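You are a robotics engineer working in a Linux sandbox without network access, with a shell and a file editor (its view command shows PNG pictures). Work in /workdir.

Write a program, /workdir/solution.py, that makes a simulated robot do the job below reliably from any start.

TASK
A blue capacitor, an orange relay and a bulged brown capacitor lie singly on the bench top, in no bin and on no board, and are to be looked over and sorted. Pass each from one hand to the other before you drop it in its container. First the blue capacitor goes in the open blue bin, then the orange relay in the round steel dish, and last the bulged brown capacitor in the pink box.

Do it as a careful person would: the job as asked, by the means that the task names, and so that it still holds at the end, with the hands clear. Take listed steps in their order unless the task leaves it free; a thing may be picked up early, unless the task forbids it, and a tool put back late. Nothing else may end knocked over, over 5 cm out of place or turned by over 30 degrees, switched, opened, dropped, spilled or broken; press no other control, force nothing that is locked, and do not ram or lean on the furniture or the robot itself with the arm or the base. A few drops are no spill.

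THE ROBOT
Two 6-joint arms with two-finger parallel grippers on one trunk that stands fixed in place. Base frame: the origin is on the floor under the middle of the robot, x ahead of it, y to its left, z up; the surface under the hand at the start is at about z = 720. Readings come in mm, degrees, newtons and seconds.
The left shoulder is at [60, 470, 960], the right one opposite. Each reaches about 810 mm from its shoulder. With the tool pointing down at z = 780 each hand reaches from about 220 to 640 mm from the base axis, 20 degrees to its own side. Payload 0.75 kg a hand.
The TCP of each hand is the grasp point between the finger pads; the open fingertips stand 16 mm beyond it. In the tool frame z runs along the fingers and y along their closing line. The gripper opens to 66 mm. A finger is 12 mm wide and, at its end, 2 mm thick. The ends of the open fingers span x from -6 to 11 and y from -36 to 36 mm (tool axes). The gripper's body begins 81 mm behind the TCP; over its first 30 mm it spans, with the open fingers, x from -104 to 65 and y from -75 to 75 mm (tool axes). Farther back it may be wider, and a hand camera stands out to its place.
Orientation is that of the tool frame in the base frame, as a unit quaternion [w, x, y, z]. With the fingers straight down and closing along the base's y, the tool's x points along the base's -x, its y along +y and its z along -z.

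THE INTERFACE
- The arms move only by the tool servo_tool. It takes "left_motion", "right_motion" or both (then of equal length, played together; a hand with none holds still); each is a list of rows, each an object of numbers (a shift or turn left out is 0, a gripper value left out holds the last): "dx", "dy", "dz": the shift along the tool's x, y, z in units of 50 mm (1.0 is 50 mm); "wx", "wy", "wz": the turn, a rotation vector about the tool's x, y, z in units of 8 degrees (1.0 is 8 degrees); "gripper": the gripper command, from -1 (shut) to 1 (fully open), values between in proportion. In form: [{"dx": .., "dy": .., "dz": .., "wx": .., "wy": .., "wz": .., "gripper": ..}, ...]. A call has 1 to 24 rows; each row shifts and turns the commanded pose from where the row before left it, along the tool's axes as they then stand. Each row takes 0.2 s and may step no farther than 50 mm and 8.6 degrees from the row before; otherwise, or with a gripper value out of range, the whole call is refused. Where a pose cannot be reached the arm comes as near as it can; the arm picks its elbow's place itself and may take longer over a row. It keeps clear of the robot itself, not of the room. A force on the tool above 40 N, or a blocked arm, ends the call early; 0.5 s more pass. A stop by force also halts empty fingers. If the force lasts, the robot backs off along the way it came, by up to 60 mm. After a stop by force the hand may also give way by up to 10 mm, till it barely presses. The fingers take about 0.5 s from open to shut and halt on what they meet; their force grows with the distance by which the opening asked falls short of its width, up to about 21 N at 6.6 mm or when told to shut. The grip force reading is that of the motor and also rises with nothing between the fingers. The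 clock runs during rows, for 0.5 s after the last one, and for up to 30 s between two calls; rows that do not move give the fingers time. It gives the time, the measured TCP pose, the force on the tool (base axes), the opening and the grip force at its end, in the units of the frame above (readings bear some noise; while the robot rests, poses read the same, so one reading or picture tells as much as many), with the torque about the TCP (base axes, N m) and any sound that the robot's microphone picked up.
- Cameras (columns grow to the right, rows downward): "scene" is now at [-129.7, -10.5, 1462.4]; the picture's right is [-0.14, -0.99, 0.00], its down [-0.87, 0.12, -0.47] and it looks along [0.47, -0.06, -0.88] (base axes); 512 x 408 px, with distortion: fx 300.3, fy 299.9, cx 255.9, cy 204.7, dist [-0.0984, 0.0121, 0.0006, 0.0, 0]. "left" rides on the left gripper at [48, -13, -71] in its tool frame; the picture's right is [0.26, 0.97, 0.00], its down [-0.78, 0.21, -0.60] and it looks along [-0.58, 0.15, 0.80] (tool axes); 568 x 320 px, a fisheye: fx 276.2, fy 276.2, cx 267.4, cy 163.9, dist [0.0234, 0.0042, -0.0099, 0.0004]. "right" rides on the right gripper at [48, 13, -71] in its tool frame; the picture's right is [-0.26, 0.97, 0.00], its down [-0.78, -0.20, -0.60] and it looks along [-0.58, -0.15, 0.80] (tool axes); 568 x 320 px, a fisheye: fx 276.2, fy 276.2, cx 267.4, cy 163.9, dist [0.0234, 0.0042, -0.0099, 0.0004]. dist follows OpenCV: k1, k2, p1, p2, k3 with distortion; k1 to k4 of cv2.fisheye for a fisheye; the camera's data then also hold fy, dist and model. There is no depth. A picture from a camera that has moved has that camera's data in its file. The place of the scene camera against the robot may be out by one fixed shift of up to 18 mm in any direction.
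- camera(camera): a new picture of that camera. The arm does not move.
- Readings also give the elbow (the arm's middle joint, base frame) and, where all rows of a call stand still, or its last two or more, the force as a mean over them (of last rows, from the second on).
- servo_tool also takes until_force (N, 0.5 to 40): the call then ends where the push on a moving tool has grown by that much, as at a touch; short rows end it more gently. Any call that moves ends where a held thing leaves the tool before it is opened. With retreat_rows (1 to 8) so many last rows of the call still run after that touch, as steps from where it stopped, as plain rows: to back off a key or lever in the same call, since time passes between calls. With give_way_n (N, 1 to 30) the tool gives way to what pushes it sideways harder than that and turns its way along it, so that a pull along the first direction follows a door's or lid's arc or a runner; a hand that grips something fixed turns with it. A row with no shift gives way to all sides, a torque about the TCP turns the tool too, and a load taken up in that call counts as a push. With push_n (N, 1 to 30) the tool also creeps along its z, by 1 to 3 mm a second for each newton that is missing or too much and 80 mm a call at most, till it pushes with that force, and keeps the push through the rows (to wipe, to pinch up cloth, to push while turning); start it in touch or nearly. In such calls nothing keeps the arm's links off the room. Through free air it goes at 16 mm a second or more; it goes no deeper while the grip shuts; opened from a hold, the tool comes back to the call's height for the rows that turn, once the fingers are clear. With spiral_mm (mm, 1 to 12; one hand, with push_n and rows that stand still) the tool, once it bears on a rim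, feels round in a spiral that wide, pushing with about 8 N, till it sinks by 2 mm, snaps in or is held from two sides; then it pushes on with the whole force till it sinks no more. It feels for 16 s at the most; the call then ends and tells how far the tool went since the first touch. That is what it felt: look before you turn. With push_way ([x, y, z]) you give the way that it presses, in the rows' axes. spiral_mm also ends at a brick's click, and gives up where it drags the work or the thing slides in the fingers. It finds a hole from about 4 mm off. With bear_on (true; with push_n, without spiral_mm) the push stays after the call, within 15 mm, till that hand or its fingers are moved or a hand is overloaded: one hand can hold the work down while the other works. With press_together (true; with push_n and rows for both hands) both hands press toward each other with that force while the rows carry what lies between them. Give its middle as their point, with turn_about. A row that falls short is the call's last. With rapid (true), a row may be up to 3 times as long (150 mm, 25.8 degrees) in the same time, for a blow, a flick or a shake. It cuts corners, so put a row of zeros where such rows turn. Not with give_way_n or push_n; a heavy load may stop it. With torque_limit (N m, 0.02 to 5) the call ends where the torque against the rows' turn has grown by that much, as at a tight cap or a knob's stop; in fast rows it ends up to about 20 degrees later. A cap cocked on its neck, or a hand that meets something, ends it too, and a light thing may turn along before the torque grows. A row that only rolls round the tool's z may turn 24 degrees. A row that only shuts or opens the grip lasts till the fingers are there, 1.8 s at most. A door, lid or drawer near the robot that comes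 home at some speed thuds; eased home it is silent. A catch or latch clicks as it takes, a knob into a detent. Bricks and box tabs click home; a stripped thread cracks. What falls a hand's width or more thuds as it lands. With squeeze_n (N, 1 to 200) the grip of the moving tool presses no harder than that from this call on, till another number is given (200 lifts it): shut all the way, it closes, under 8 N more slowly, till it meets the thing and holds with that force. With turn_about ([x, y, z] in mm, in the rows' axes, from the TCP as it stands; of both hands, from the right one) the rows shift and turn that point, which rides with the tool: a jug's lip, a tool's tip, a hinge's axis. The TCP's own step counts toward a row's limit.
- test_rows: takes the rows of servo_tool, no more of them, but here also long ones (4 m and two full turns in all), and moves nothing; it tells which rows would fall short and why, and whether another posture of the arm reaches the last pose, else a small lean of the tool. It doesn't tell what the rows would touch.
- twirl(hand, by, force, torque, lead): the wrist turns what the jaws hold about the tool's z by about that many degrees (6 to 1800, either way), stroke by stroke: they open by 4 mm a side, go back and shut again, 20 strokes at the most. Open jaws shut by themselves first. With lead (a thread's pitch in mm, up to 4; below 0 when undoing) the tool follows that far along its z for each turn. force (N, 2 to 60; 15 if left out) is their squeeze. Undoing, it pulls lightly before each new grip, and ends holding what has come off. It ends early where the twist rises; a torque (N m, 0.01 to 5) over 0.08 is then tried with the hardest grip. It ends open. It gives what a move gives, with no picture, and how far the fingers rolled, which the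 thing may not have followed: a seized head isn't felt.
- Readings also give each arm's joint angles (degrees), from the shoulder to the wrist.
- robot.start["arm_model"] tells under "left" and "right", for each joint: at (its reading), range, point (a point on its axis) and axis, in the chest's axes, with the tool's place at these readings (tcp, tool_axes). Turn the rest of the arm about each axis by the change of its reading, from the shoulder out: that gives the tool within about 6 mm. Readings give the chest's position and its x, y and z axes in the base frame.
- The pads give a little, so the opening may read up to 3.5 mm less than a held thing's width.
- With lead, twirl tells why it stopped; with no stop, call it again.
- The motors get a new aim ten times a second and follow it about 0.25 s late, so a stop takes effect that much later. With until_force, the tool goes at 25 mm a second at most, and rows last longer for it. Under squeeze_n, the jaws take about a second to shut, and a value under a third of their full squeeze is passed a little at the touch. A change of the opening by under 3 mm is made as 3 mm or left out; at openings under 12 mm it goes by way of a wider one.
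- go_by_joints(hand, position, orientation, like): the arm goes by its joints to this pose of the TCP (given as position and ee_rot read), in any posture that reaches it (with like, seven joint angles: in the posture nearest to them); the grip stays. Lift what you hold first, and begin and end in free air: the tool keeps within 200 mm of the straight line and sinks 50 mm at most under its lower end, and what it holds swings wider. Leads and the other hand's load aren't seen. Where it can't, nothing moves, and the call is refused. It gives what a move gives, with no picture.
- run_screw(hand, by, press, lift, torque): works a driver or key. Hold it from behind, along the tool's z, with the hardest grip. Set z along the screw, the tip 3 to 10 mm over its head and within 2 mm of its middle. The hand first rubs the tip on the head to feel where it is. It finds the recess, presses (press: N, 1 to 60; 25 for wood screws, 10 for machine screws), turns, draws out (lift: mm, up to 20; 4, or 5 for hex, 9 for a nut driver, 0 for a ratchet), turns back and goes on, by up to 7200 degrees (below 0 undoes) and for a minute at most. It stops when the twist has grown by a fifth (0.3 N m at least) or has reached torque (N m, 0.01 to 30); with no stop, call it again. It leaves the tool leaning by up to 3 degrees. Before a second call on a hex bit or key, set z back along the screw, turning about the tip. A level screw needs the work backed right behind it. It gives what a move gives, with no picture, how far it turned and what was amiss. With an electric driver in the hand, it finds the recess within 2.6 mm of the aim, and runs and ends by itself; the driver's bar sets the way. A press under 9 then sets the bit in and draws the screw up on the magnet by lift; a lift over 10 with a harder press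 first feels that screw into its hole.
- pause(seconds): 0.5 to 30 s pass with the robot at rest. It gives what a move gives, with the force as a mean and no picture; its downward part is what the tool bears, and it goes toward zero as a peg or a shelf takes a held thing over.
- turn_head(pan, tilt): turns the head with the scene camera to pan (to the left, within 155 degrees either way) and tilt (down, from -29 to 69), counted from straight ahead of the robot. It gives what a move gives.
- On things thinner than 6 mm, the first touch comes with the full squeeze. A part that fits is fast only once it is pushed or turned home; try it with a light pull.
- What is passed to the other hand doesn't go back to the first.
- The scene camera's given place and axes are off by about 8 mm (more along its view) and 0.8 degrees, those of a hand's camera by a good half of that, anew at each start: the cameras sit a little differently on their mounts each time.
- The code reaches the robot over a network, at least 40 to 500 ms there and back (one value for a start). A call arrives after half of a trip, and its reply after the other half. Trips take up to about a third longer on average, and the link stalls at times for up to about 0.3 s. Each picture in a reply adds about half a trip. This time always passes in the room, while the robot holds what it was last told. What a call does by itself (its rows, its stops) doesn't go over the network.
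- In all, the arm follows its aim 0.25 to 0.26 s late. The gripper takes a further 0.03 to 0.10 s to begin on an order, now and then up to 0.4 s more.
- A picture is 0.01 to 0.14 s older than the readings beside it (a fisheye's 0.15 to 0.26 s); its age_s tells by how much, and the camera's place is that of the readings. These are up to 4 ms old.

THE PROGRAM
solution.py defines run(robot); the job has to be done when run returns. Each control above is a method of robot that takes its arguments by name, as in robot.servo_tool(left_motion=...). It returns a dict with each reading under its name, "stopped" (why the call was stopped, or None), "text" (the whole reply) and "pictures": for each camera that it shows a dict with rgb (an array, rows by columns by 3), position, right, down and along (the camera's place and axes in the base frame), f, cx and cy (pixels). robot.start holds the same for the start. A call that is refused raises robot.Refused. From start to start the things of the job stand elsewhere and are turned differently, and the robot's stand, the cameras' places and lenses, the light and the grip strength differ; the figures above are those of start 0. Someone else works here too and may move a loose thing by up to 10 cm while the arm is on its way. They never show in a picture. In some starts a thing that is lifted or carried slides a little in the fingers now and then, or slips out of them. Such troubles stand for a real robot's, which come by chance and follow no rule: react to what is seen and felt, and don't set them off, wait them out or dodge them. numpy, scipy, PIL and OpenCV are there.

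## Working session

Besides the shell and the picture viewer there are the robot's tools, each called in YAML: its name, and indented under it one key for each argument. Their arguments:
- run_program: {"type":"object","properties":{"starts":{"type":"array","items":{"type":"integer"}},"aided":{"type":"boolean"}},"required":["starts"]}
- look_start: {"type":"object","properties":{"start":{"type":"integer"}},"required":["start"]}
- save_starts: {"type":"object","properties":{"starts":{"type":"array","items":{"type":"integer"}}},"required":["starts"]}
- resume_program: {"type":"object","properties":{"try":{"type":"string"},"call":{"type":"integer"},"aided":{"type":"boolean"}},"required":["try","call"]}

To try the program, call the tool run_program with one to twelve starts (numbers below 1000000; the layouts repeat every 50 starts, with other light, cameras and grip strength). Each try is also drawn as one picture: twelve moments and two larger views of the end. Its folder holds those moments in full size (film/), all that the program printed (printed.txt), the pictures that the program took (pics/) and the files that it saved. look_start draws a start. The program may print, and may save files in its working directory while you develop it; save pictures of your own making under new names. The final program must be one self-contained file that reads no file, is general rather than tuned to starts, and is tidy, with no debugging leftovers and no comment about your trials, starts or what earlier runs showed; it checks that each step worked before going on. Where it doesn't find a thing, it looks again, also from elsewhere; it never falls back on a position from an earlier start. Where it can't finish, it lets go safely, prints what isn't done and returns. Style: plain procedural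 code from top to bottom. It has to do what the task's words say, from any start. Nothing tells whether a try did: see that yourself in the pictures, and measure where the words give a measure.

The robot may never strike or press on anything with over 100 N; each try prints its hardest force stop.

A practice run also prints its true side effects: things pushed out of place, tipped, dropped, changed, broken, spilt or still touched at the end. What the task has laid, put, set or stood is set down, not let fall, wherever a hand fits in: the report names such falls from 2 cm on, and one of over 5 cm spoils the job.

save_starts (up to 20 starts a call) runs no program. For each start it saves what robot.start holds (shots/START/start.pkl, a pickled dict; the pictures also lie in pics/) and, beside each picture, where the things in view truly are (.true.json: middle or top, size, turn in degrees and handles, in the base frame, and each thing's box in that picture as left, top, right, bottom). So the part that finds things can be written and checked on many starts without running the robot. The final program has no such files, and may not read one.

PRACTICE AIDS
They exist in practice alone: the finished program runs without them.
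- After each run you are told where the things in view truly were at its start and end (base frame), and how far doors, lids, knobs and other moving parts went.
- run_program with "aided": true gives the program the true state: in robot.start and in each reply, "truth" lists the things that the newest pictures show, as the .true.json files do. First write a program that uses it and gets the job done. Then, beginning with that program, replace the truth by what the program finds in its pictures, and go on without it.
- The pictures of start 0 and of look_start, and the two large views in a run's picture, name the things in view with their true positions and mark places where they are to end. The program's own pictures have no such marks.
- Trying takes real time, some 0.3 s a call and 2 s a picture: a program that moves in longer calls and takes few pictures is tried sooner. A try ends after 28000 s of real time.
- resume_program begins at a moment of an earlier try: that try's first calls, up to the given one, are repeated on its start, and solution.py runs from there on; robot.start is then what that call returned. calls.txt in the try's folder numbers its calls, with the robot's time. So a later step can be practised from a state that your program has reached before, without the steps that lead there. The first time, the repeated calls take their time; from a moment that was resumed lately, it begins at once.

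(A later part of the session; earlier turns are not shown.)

```bash
cd /workdir && ls && ls src tmp && wc -l src/*.py && python tmp/lg.py 25.73 45 155
```

```text
__pycache__
build.sh
old
pics
runs
shots
solution.py
src
start0
tmp
src:
_all.py
a_base.py
b_camera.py
c_find.py
d_job.py
dbg.py
y_drop.py
y_nudge.py
z_debug.py

tmp:
a.png
a1.png
a2.png
a3.png
all.py
all2.py
all_before_skew.py
at.py
b.png
b1.png
c.png
cases.pkl
ce.pkl
ce.py
cm.py
col.py
cover.py
cr.py
cr2.py
crop.py
cs.py
cv.py
cv2_.py
d.png
d1.py
e.py
e1.py
e2.py
e3.py
e4.py
e5.py
f1.py
f2.py
f3.py
fing.py
fing2.py
fm.py
geo.py
head.py
hv.py
k1.py
lay.py
lg.py
m0.png
m12.png
m18.png
m6.png
mont.py
old_all.py
own.py
own2.py
own3.py
own4.py
pv.py
rel.py
rep.py
rep2.py
res.pkl
resc.pkl
seg.pkl
sets.pkl
slips.py
st.py
sub.py
summ.py
sz.py
t1.py
t10.py
t2.py
t3.py
t4.py
t5.py
t6.py
t7.py
t8.py
t9.py
touch.py
ver.py
ver2.py
ver3.py
  1224 src/_all.py
   270 src/a_base.py
   158 src/b_camera.py
   311 src/c_find.py
   485 src/d_job.py
    23 src/dbg.py
    25 src/y_drop.py
    18 src/y_nudge.py
    58 src/z_debug.py
  2572 total
45 l grip [303.5 -11.8 854.6] o27.4 [-2  2 -4] ['sort_part', 'hand_over'] 
46 r grip [335.8   1.2 868. ] o66.0 [-3 -2  6] ['sort_part', 'hand_over'] 
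47 r 4 [344.2 -75.8 883.9] o66.0 [ 11   8 -10] ['sort_part', 'hand_over'] 
      hand_over ['right', 'blue capacitor'] True
48 r 16 [ 301.2 -370.7  939.2] o66.0 [14  4  2] ['locate', 'park'] 
49 l grip [303.2 -12.9 857.5] o66.0 [ 3 -2 -7] ['locate', 'park'] 
50 l grip [303.3 -13.2 858. ] o0.0 [ 2 -1 -6] ['locate', 'park'] 
51 r 1 [ 300.8 -370.   939.1] o66.0 [2 3 2] ['locate', 'park'] 
52 l 20 [305.9 170.4 880.6] o0.0 [ 12 -14  -1] ['put_in', 'locate'] 
53 look left ['locate']
      find_container ['blue bin'] [308.  172.6] y105 0.46 d26
      locate ['blue bin'] True
54 l 5 [308.7 174.  789.1] o0.0 [ 2 -3  6] ['sort_part', 'put_in'] 
55 look left ['put_in']
      put_in ['left', 'blue capacitor', 'blue bin'] False
56 l 4 [308.5 174.5 823.4] o0.0 [ -2   2 -10] ['sort_part'] 
57 l grip [308.6 174.5 823.6] o66.0 [ 0 -2  0] ['sort_part'] 
58 l 9 [261.4 -87.6 834.7] o66.0 [-10  31  -1] ['sort_part', 'search'] 
59 look left ['search']
      find_container ['steel dish'] [444.  -31.4] y0 0.57 d21
      find_container ['pink box'] [ 402.  -189.4] y24 0.38 d36
      find_part ['orange relay'] [324.4 -51.1 727.5] y30 [24 29 15] s0.98 m1.5 L0.00
60 l 5 [251.2 -58.8 930. ] o66.0 [-2  4 -9] ['sort_part', 'search'] 
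61 look left ['search']
      find_container ['steel dish'] [444. -28.] y0 0.79 d26
      find_container ['pink box'] [ 414. -188.] y3 0.66 d29
      find_part ['orange relay'] [325.3 -49.1 727.5] y28 [24 29 15] s1.00 m0.9 L0.00
62 l 3 [264.1 -94.5 929.5] o66.0 [ 3 -7  7] ['sort_part', 'search'] 
63 look left ['search']
      find_container ['steel dish'] [442. -28.] y0 0.66 d25
      find_container ['pink box'] [ 414. -188.] y0 0.73 d27
      find_part ['orange relay'] [324.3 -51.9 734.5] y-57 [24 15 29] s0.65 m1.5 L0.00
64 l 4 [232.   -3.1 936.6] o66.0 [  9 -25   2] ['sort_part', 'search'] 
65 look left ['search']
      find_container ['steel dish'] [442. -25.] y0 0.31 d47
      find_container ['pink box'] [ 410. -185.] y0 0.80 d32
      find_part ['orange relay'] [322.5 -46.2 727.5] y29 [24 29 15] s1.00 m1.5 L0.00
      find_part ['brown capacitor'] [258.4  10.9 729. ] y-180 [28 18 18] s0.95 m1.2 L0.00
66 l 10 [250.9 108.8 938. ] o66.0 [  9 -18   2] ['sort_part', 'search'] 
67 look left ['search']
      find_container ['blue bin'] [306. 173.] y102 0.61 d23
      find_container ['pink box'] [ 406. -179.] y6 0.34 d53
      find_part ['orange relay'] [317.2 -46.8 727.5] y29 [24 29 15] s1.00 m1.9 L0.00
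      find_part ['brown capacitor'] [254.4   9.1 729. ] y180 [28 18 18] s0.83 m1.7 L0.00
68 l 5 [363.  170.9 934.4] o66.0 [-14  11  -5] ['sort_part', 'search'] 
69 look left ['search']
      find_container ['blue bin'] [304.  173.2] y102 0.40 d35
      find_container ['steel dish'] [432.  -26.8] y0 0.75 d27
      find_container ['pink box'] [ 408.  -180.8] y6 0.29 d58
70 l 8 [249.4 -20.2 933.9] o66.0 [-11  26  -6] ['sort_part', 'search'] 
71 look left ['search']
      find_container ['blue bin'] [312. 176.] y102 0.56 d28
      find_container ['steel dish'] [440. -30.] y0 0.74 d28
      find_container ['pink box'] [ 404. -176.] y12 0.22 d56
      find_part ['blue capacitor'] [363.7  70.5 729. ] y27 [28 18 18] s0.73 m1.7 L0.00
      find_part ['orange relay'] [323.1 -49.7 727.5] y29 [24 29 15] s0.99 m1.1 L0.00
      find_part ['brown capacitor'] [259.1   7.8 729. ] y-2 [28 18 18] s0.89 m1.3 L0.00
      search ['blue capacitor'] True
      choose_grasp ['left', 'blue capacitor'] y27 t0 w23+18 sk-10 c4 
72 l 7 [350.1  67.5 820.1] o66.0 [ 5 -9  3] ['pick', 'hover'] 
73 l 2 [350.3  64.7 803.9] o66.0 [ 2 -2  6] ['pick', 'hover'] 
74 look left ['hover']
      find_container ['blue bin'] [308.  170.7] y102 0.44 d26
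      find_container ['steel dish'] [436.  -31.3] y0 0.27 d41
75 l 4 [348.5  66.2 820.9] o66.0 [-2  3 -9] ['hover', 'search'] 
76 l 10 [351.6  84.7 839.9] o66.0 [ 13 -18  -5] ['hover', 'search'] 
77 look left ['search']
      find_container ['blue bin'] [302.  171.4] y105 0.22 d38
      find_container ['steel dish'] [436.  -28.6] y0 0.66 d20
      find_part ['brown capacitor'] [254.5   7.  729. ] y-3 [28 18 18] s0.65 m1.4 L0.00
78 l 5 [333.4 110.9 940.4] o66.0 [ -1   3 -10] ['hover', 'search'] 
79 look left ['search']
      find_container ['blue bin'] [300.  174.8] y105 0.29 d39
      find_container ['steel dish'] [434.  -25.2] y0 0.76 d27
      find_container ['pink box'] [ 406.  -181.2] y3 0.38 d49
      find_part ['brown capacitor'] [253.7   9.4 729. ] y178 [28 18 18] s0.69 m1.7 L0.00
80 l 3 [374.1  56.3 940.7] o66.0 [-16  20  -6] ['hover', 'search'] 
81 look left ['search']
      find_container ['steel dish'] [436.  -27.2] y0 0.88 d24
      find_container ['pink box'] [ 408.  -183.2] y0 0.32 d52
      find_part ['orange relay'] [317.3 -47.8 727.5] y-150 [24 29 15] s0.96 m1.7 L0.00
82 l 6 [291.9 167.7 940.5] o66.0 [ 11 -14   2] ['hover', 'search'] 
83 look left ['search']
      find_container ['blue bin'] [304.  176.5] y102 0.46 d21
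      find_container ['steel dish'] [432.  -23.5] y0 0.70 d31
      find_container ['pink box'] [ 402.  -181.5] y3 0.40 d54
      find_part ['brown capacitor'] [252.6  10.5 729. ] y176 [28 18 18] s0.71 m1.2 L0.00
84 l 8 [249.8 111.8 935.2] o66.0 [-8 15 -4] ['hover', 'search'] 
85 look left ['search']
      find_container ['blue bin'] [310.  173.3] y102 0.76 d23
      find_container ['pink box'] [ 404.  -182.7] y12 0.31 d56
      find_part ['orange relay'] [317.4 -47.6 727.5] y29 [24 29 15] s1.00 m2.1 L0.00
      find_part ['brown capacitor'] [255.8   8.4 729. ] y1 [28 18 18] s0.92 m1.3 L0.00
86 l 5 [364.3 169.8 933.8] o66.0 [-13  13  -4] ['hover', 'search'] 
87 look left ['search']
      find_container ['blue bin'] [306.  172.8] y102 0.40 d34
      find_container ['steel dish'] [432.  -25.2] y0 0.77 d27
      find_container ['pink box'] [ 406.  -179.2] y6 0.28 d58
88 l 8 [250.9 -19.7 934. ] o66.0 [-10  26  -7] ['hover', 'search'] 
89 look left ['search']
      find_container ['blue bin'] [312. 178.] y102 0.57 d28
      find_container ['steel dish'] [438. -30.] y0 0.70 d28
      find_container ['pink box'] [ 402. -174.] y12 0.23 d55
      find_part ['blue capacitor'] [363.1  71.2 729. ] y27 [28 18 18] s0.62 m1.3 L0.00
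      find_part ['orange relay'] [322.1 -48.8 727.5] y29 [24 29 15] s0.99 m1.1 L0.00
      find_part ['brown capacitor'] [258.5   8.2 729. ] y-4 [28 18 18] s0.90 m1.1 L0.00
      search ['blue capacitor'] True
      choose_grasp ['left', 'blue capacitor'] y27 t0 w23+18 sk-10 c5 
90 l 7 [347.9  66.3 820.5] o66.0 [ 5 -7  3] ['pick', 'hover'] 
91 l 2 [349.4  65.9 804. ] o66.0 [ 2 -5  6] ['pick', 'hover'] 
92 look left ['hover']
      find_container ['blue bin'] [308.  167.9] y105 0.45 d25
      find_container ['steel dish'] [436.  -32.1] y0 0.27 d41
      find_part ['blue capacitor'] [360.3  68.3 729. ] y27 [28 18 18] s0.75 m0.7 L0.00
      choose_grasp ['left', 'blue capacitor'] y27 t0 w23+18 sk-10 c-6 
      hover ['left', 'blue capacitor'] y27 t0 w23+18 sk-10 c-6 
93 l grip [349.3  67.  802. ] o41.0 [ 4 -6  5] ['sort_part', 'pick'] 
94 l 3 [351.1  64.8 773.4] o41.0 [-9 12  4] ['descend', 'settle'] 
95 look left ['descend']
      find_part ['blue capacitor'] [360.3  67.6 729. ] y27 [28 18 18] s0.84 m0.7 L0.00
96 l 4 [356.1  67.1 741.7] o41.0 [-11  15   4] ['descend', 'settle'] 
97 look left ['descend']
      find_part ['blue capacitor'] [360.4  66.8 729. ] y27 [28 18 18] s0.88 m0.6 L0.00
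98 l 3 [360.7  65.7 726.2] o41.3 [-12  14   9] ['descend', 'lower'] 
      lower ['left'] True
      descend ['left', 'blue capacitor'] True
99 l grip [362.4  64.9 726. ] o20.2 [-7  8  7] ['sort_part', 'pick'] 
100 l 7 [360.7  67.5 815.3] o19.4 [ -2   2 -11] ['sort_part', 'pick'] 
      pick ['left', 'blue capacitor'] y27 t0 w23+18 sk-10 c-6 
101 l 10 [312.8 160.3 883.6] o19.2 [ 10 -15  -5] ['put_in', 'locate'] 
102 look left ['locate']
      find_part ['brown capacitor'] [252.9   9.  729. ] y-180 [28 18 18] s0.68 m1.7 L0.00
103 l 4 [300.7 177.  981. ] o19.2 [ -1   0 -12] ['put_in', 'locate'] 
104 look left ['locate']
      find_part ['orange relay'] [312.6 -37.5 734.5] y-52 [24 15 29] s0.96 m1.8 L0.00
105 l 4 [345.5 122.6 978.9] o19.2 [-14  16  -9] ['put_in', 'locate'] 
106 look left ['locate']
      find_part ['orange relay'] [316.5 -46.  727.5] y-152 [24 29 15] s0.99 m2.3 L0.00
      find_part ['brown capacitor'] [255.   10.1 729. ] y1 [28 18 18] s0.71 m1.8 L0.00
107 l 6 [258.1 230.2 983.3] o19.2 [ 11 -12   2] ['put_in', 'locate'] 
108 look left ['locate']
109 l 8 [250.7 110.5 932.8] o19.2 [-7 14 -2] ['locate', 'search'] 
110 look left ['search']
      find_container ['pink box'] [ 408.  -179.8] y3 0.52 d39
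      find_part ['orange relay'] [316.6 -47.2 727.5] y29 [24 29 15] s1.00 m2.4 L0.00
      find_part ['brown capacitor'] [254.1   9.1 729. ] y180 [28 18 18] s0.93 m1.4 L0.00
111 l 5 [363.5 169.6 933.9] o19.2 [-14  13  -7] ['locate', 'search'] 
112 look left ['search']
      find_container ['steel dish'] [432.  -25.8] y0 0.76 d27
      find_container ['pink box'] [ 408.  -179.8] y6 0.29 d57
113 l 8 [250.1 -19.9 933.6] o19.2 [-10  27  -8] ['locate', 'search'] 
114 look left ['search']
      find_container ['pink box'] [ 412. -188.] y93 0.34 d48
      find_part ['orange relay'] [323.1 -49.5 727.5] y30 [24 29 15] s0.99 m0.7 L0.00
      find_part ['brown capacitor'] [258.9   8.2 729. ] y-6 [28 18 18] s0.79 m1.8 L0.00
115 l 13 [330.1 199.2 935.9] o19.2 [ 10 -12   0] ['locate', 'search'] 
116 look left ['search']
      find_container ['pink box'] [ 366.  -185.6] y15 0.26 d67
117 l 13 [301.1 330.3 938.3] o19.2 [13 -8  1] ['locate', 'search'] 
118 look left ['search']
      find_container ['steel dish'] [426.  -16.7] y0 0.31 d56
119 l 13 [278.7  40.5 929. ] o19.2 [-10  20  -6] ['locate', 'search'] 
120 look left ['search']
      find_container ['blue bin'] [ 418.  -237.7] y102 0.22 d65
      find_part ['brown capacitor'] [257.9   9.6 729. ] y-0 [28 18 18] s0.93 m1.2 L0.00
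      search ['blue bin'] True
121 l 9 [ 385.  -176.8  853.3] o19.2 [-15  31   0] ['put_in', 'locate'] 
122 look left ['locate']
      find_container ['blue bin'] [ 512.  -131.8] y33 0.26 d44
123 l 5 [476.6 -84.  850.6] o19.2 [ 12 -17  -8] ['put_in', 'locate'] 
124 look left ['locate']
      find_container ['blue bin'] [584.2 -19.3] y123 0.32 d38
      find_container ['pink box'] [ 412.2 -181.3] y0 0.35 d34
125 l 5 [551.7  11.8 878.2] o19.2 [ 23 -22  -5] ['put_in', 'locate'] 
126 look left ['locate']
127 l 4 [513.9  48.7 959. ] o19.2 [ -6   4 -10] ['put_in', 'locate'] 
128 look left ['locate']
      find_container ['pink box'] [ 410.  -179.2] y3 0.37 d47
129 l 3 [546.1  16.8 946.1] o19.2 [-13  13  -2] ['put_in', 'locate'] 
130 look left ['locate']
131 l 4 [486.   71.9 963.4] o19.2 [ 5 -4 -8] ['put_in', 'locate'] 
132 look left ['locate']
      find_container ['pink box'] [ 412.  -178.7] y3 0.75 d31
133 l 8 [250.2 109.6 939.2] o19.2 [  9 -17  -1] ['locate', 'search'] 
134 look left ['search']
      find_container ['pink box'] [ 408.  -179.9] y3 0.58 d35
      find_part ['orange relay'] [317.  -47.  727.5] y29 [24 29 15] s1.00 m2.1 L0.00
      find_part ['brown capacitor'] [254.4   9.5 729. ] y179 [28 18 18] s0.90 m1.3 L0.00
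135 l 5 [365.3 170.6 936.4] o19.2 [-14  12  -6] ['locate', 'search'] 
136 look left ['search']
      find_container ['steel dish'] [428.    7.7] y0 0.66 d25
      find_container ['pink box'] [ 404.  -178.3] y6 0.30 d57
137 l 8 [249.6 -19.  932. ] o19.2 [-10  26  -8] ['locate', 'search'] 
138 look left ['search']
      find_container ['pink box'] [ 412. -186.] y93 0.34 d49
      find_part ['orange relay'] [322.8 -49.1 727.5] y29 [24 29 15] s0.98 m0.8 L0.00
      find_part ['brown capacitor'] [258.9   8.6 729. ] y-7 [28 18 18] s0.76 m1.8 L0.00
139 l 13 [329.5 197.4 936.3] o19.2 [ 13 -15   0] ['locate', 'search'] 
140 look left ['search']
      find_container ['pink box'] [ 360.  -183.6] y12 0.27 d66
141 l 13 [302.5 329.6 938.8] o19.2 [13 -9 -2] ['locate', 'search'] 
142 look left ['search']
      find_container ['steel dish'] [422.   11.3] y0 0.49 d39
143 l 13 [278.9  42.5 929.4] o19.2 [-11  20  -6] ['locate', 'search'] 
144 look left ['search']
      find_container ['blue bin'] [ 418.  -232.7] y102 0.22 d65
      find_part ['brown capacitor'] [257.8   8.9 729. ] y-1 [28 18 18] s0.93 m1.2 L0.00
      search ['blue bin'] True
145 l 9 [ 385.  -171.5  851.8] o19.2 [-13  29   1] ['put_in', 'locate'] 
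146 look left ['locate']
      find_container ['blue bin'] [ 512.  -127.2] y33 0.25 d45
      locate ['blue bin'] False
      put_in ['left', 'blue capacitor', 'blue bin'] False
147 l 11 [255.2 108.8 939.1] o19.2 [  7 -14  -3] ['sort_part', 'set_down'] 
148 look left ['set_down']
      find_container ['pink box'] [ 408.  -176.7] y3 0.60 d34
      find_part ['orange relay'] [316.3 -45.3 727.5] y29 [24 29 15] s1.00 m2.4 L0.00
      find_part ['brown capacitor'] [253.6  11.  729. ] y178 [28 18 18] s0.92 m1.4 L0.00
149 l 6 [333.1  19.  824.7] o19.2 [-14  21  -1] ['sort_part', 'set_down'] 
150 l 2 [336.5  19.2 800.9] o19.2 [ 3 -5  5] ['sort_part', 'set_down'] 
151 l 9 [335.9   4.  763.2] o21.1 [-10   8  28] ['release', 'lower'] 
152 l 2 [336.3  19.3 764.8] o20.9 [  6 -12   7] ['release', 'lower'] 
      lower ['left'] False
153 l 5 [331.1  28.1 798.3] o18.7 [ -2   3 -11] ['set_down', 'release'] 
      release ['left', 'blue capacitor'] False
      set_down ['left', 'blue capacitor'] None
154 l 3 [331.8  27.1 825.8] o18.7 [  3  -4 -10] ['sort_part'] 
155 l grip [332.5  26.1 830.7] o66.0 [  8 -15  -5] ['sort_part'] 
```

```bash
cd /workdir && cat src/a_base.py
```

```text
"""Sorts three parts into their containers, passing each from one hand to the other on the way.

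Lengths are in mm and places in the base frame unless a comment says otherwise.
A pose is a place and a matrix whose columns are the axes.
"""
from functools import partial
from itertools import product

import cv2
import numpy as np
from scipy.ndimage import map_coordinates
from scipy.optimize import least_squares
from scipy.spatial.transform import Rotation

JOBS = (("blue capacitor", "blue bin"), ("orange relay", "steel dish"), ("brown capacitor", "pink box"))

UP = np.array([0.0, 0.0, 1.0])
BENCH_Z, FLOOR_Z, RIM_Z = 720.0, 724.0, 770.0
TRAVEL_Z, PASSING_Z, SURVEY_Z = 825.0, 870.0, 935.0
HOVER = 75.0                                     # the height over a part at which the hand lines up
MIDDLE = np.array([335.0, 0.0, BENCH_Z + 10])    # where both hands reach well
PLATFORM = (180.0, 833.0)                        # the front and the top of the robot's own base
WORK_AREA = np.array([[150.0, -480.0], [640.0, 480.0]])

HANDS = ("left", "right")
OTHER = {"left": "right", "right": "left"}
SIDE = {"left": 1.0, "right": -1.0}
UPPER_ARM, FOREARM, TOOL_LENGTH = 305.9, 300.0, 199.7
WIDE = 66.0
TIP = np.array([2.5, 0.0, 15.5])    # midway between the fingertips, in the tool frame

# For waist, lean, elbow bend, forearm roll, wrist pitch and tool roll: the range that is used,
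# half the dead band that friction gives the joint, and how far it sags.
JOINT_RANGE = np.radians([[-130, 130], [-60, 79.5], [28, 150], [-165, 165], [12, 120], [-165, 165]])
JOINT_PLAY = np.radians([0.12, 0.95, 0.45, 0.10, 0.25, 0.15])
JOINT_SAG = np.radians([0.0, 1.3, 0.4, 0.0, 0.0, 0.0])

# A finger in the tool frame, y counted from its pad: the edges that its camera sees against
# the room, and its cross sections as z, least x, greatest x and thickness.
FINGER_EDGES = np.array([[[13.35, 10.96, -6.22], [8.81, 2.02, 15.56]],
                         [[6.03, -0.07, 15.33], [1.55, -0.15, 15.16]],
                         [[-1.72, 0.11, 12.44], [-14.93, 3.75, -24.22]]])
FINGER_SECTIONS = np.array([[15.5, -1, 9, 2], [-6, -8.5, 13.5, 11], [-28, -17, 19, 21],
                            [-40, -20, 27, 28], [-55, -20, 32, 30], [-80, -22, 24, 32]])

state = {}


# ---------------------------------------------------------------- geometry

def unit(vector):
    vector = np.asarray(vector, float)
    return vector / np.linalg.norm(vector, axis=-1, keepdims=True)


def turn(rotvec):
    return Rotation.from_rotvec(rotvec).as_matrix()


def turn_between(start, end):
    """The rotation vector from one frame to another, in the first one's axes."""
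    return Rotation.from_matrix(start.T @ end).as_rotvec()


def heading(angle):
    return np.array([np.cos(angle), np.sin(angle), 0.0])


def at_height(place, z):
    return np.array([place[0], place[1], z])


def apart(one, other):
    """The distance between two places as seen from above."""
    return np.linalg.norm(one[:2] - other[:2])


def in_work_area(places):
    return ((places[..., :2] > WORK_AREA[0]) & (places[..., :2] < WORK_AREA[1])).all(-1)


def circle(radius, count=32):
    angles = np.arange(count) * 2 * np.pi / count
    return radius * np.c_[np.cos(angles), np.sin(angles)]


def rectangle(length, width):
    return np.array([[-1, -1], [1, -1], [1, 1], [-1, 1]]) * [length / 2, width / 2]


def tool_axes(along, closing):
    """The tool frame with its fingers along one direction, closing as near as can be along the other."""
    z = unit(along)
    y = unit(closing - z * (z @ closing))
    return np.column_stack([np.cross(y, z), y, z])


def facing(angle):
    """The tool frame that points down, with its camera looking toward this heading."""
    return tool_axes(-UP, heading(angle + np.pi / 2))


def finger_points(width, spacing=4.0):
    """Points on the corners and backs of each of the two fingers, in the tool frame."""
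    z = np.arange(FINGER_SECTIONS[-1, 0], TIP[2] + spacing, spacing).clip(max=TIP[2])
    low, high, thick = (np.interp(z, FINGER_SECTIONS[::-1, 0], FINGER_SECTIONS[::-1, k]) for k in (1, 2, 3))
    corners = (low, 0 * z), (high, 0 * z), (low, thick), (high, thick), ((low + high) / 2, thick)
    finger = np.vstack([np.c_[x, y + width / 2, z] for x, y in corners])
    return np.array([finger, finger * [1, -1, 1]])


# ---------------------------------------------------------------- the arms

def tool_pose(hand):
    """Where the readings put the middle of the fingertips, and the tool's axes."""
    reading = state["reading"]
    w, x, y, z = reading[hand + "_ee_rot"]
    axes = Rotation.from_quat([x, y, z, w]).as_matrix()
    return reading[hand + "_position"] + axes @ TIP, axes


def opening(hand):
    return state["reading"][hand + "_opening"]


def forward(hand, angles):
    upper = turn(angles[0] * UP) @ turn([0, angles[1], 0])
    fore = upper @ turn([0, angles[2], 0])
    axes = fore @ Rotation.from_euler("ZYZ", angles[3:]).as_matrix()
    wrist = state["shoulder"][hand] + UPPER_ARM * upper[:, 2] + FOREARM * fore[:, 2]
    return wrist + axes @ (TIP + TOOL_LENGTH * UP), axes


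def posture(hand, tip, axes):
    """The joint angles, elbow up, that put the fingertips at this pose."""
    wrist = tip - axes @ (TIP + TOOL_LENGTH * UP) - state["shoulder"][hand]
    span = np.linalg.norm(wrist)
    bend = np.arccos(np.clip((span ** 2 - UPPER_ARM ** 2 - FOREARM ** 2) / (2 * UPPER_ARM * FOREARM), -1, 1))
    lean = np.arccos(wrist[2] / span) - np.arctan2(FOREARM * np.sin(bend), UPPER_ARM + FOREARM * np.cos(bend))
    waist = np.arctan2(wrist[1], wrist[0])
    fore = turn(waist * UP) @ turn([0, lean + bend, 0])
    return np.r_[waist, lean, bend, Rotation.from_matrix(fore.T @ axes).as_euler("ZYZ")]


def reachable(hand, tip, axes, slack=0.0):
    angles = posture(hand, tip, axes)
    return bool(np.all((angles > JOINT_RANGE[:, 0] - slack) & (angles < JOINT_RANGE[:, 1] + slack)))


def leaning_outward(hand, place, swivel=0.0):
    """Tool frames over a place, with the camera on the shoulder's side: upright, then leaning ever farther out."""
    x, y, _ = place - state["shoulder"][hand]
    away = np.arctan2(y, x)
    return [turn(-lean * heading(away + np.pi / 2)) @ facing(away + swivel) for lean in np.radians(range(0, 43, 3))]


def route(hand, start, end, stride):
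    """Poses along a straight line, turning the way the joints would, so that none runs into its stop."""
    first, last = posture(hand, *start), posture(hand, *end)
    count = int(max(1, np.ceil(np.linalg.norm(end[0] - start[0]) / stride)))
    while True:
        poses = [(start[0] + share * (end[0] - start[0]), forward(hand, first + share * (last - first))[1])
                 for share in np.linspace(0, 1, count + 1)]
        if max(np.linalg.norm(turn_between(a[1], b[1])) for a, b in zip(poses, poses[1:])) < np.radians(8):
            return poses
        count += 1


def row_between(start, end):
    shift = start[1].T @ (end[0] - end[1] @ TIP - start[0]) + TIP
    values = np.r_[shift / 50, np.degrees(turn_between(start[1], end[1])) / 8]
    return dict(zip(("dx", "dy", "dz", "wx", "wy", "wz"), map(float, values)))


def servo(hand, rows):
    """Plays the rows; tells whether they ran to their end."""
    try:
        state["reading"] = state["robot"].servo_tool(**{hand + "_motion": rows})
    except state["robot"].Refused:
        return False
    stopped = state["reading"]["stopped"]
    for each in HANDS:
        if stopped and (each == hand or each + " hand" in stopped):
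            state["aim"][each] = tool_pose(each)
    return not stopped


def joint_lag(hand):
    """How far each joint rests from its command."""
    lag = posture(hand, *tool_pose(hand)) - posture(hand, *state["aim"][hand])
    return np.clip(lag, JOINT_SAG - np.radians(3), JOINT_SAG + np.radians(3))


def move(hand, tip, axes, stride=35.0):
    """One straight move, aimed beyond the goal by what sag and friction will hold each joint back."""
    if not reachable(hand, tip, axes, slack=np.radians(8)):
        return False
    before, goal = (posture(hand, *pose) for pose in route(hand, tool_pose(hand), (tip, axes), 40)[-2:])
    way = np.sign(goal - before) * (np.abs(goal - before) > np.radians(0.08))
    aim = forward(hand, goal - np.where(way != 0, state["sag"][hand] - way * JOINT_PLAY, joint_lag(hand)))
    poses = route(hand, state["aim"][hand], aim, stride) + [aim]
    for first in range(0, len(poses) - 1, 24):
        stretch = poses[first:first + 25]
        if not servo(hand, [row_between(start, end) for start, end in zip(stretch, stretch[1:])]):
            return False
        state["aim"][hand] = stretch[-1]
    sag = np.where(way != 0, joint_lag(hand) + way * JOINT_PLAY, state["sag"][hand])
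    state["sag"][hand] = np.clip(sag, JOINT_SAG - np.radians(1.8), JOINT_SAG + np.radians(1.8))
    return True


def settle(hand, tip, axes, within=1.5, stride=35.0, tries=4):
    """Moves until the readings put the fingertips at the goal; fails if something holds them off it."""
    for _ in range(tries):
        if not move(hand, tip, axes, stride):
            return False
        if np.linalg.norm(tool_pose(hand)[0] - tip) < within:
            break
    return np.linalg.norm(tool_pose(hand)[0] - tip) < within + 4


def rise(hand):
    """Draws the hand back along its fingers until they are well above the containers."""
    tip, axes = tool_pose(hand)
    if tip[2] > TRAVEL_Z - 15:
        return True
    clear = tip + axes[:, 2] * (TRAVEL_Z - tip[2]) / min(axes[2, 2], -0.7)
    return move(hand, clear, axes, stride=20.0)


def travel(hand, tip, axes):
    """Crosses over the containers to a pose above them."""
    if not rise(hand):
        return False
    if apart(tip, tool_pose(hand)[0]) > 40 and tip[2] < TRAVEL_Z - 15:
        above = tip + axes[:, 2] * (TRAVEL_Z - tip[2]) / axes[2, 2]
        return move(hand, above, axes) and move(hand, tip, axes)
    return move(hand, tip, axes)


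def park_pose(hand):
    return np.array([300.0, 370 * SIDE[hand], SURVEY_Z]), facing(0)


def park(hand):
    """Takes the hand aside, the last of the way by its joints, which makes its command known exactly."""
    tip, axes = park_pose(hand)
    if np.linalg.norm(tool_pose(hand)[0] - tip) < 30:
        return
    travel(hand, tip, axes)
    aim = forward(hand, posture(hand, tip, axes) - JOINT_SAG)
    x, y, z, w = Rotation.from_matrix(aim[1]).as_quat().tolist()
    try:
        state["reading"] = state["robot"].go_by_joints(
            hand=hand, position=(aim[0] - aim[1] @ TIP).tolist(), orientation=[w, x, y, z])
    except state["robot"].Refused:
        return
    state["aim"][hand] = tool_pose(hand) if state["reading"]["stopped"] else aim
    state["sag"][hand] = JOINT_SAG.copy()


def grip(hand, width):
    """Sets the fingers' opening, a second time if a stop halted them."""
    rows = [{"gripper": float(np.clip(2 * width / WIDE - 1, -1, 1))}]
    return servo(hand, rows) or servo(hand, rows)


def holding(hand):
    """Whether fingers that were told to shut are kept apart by a part."""
    return 9 < opening(hand) < 40
```

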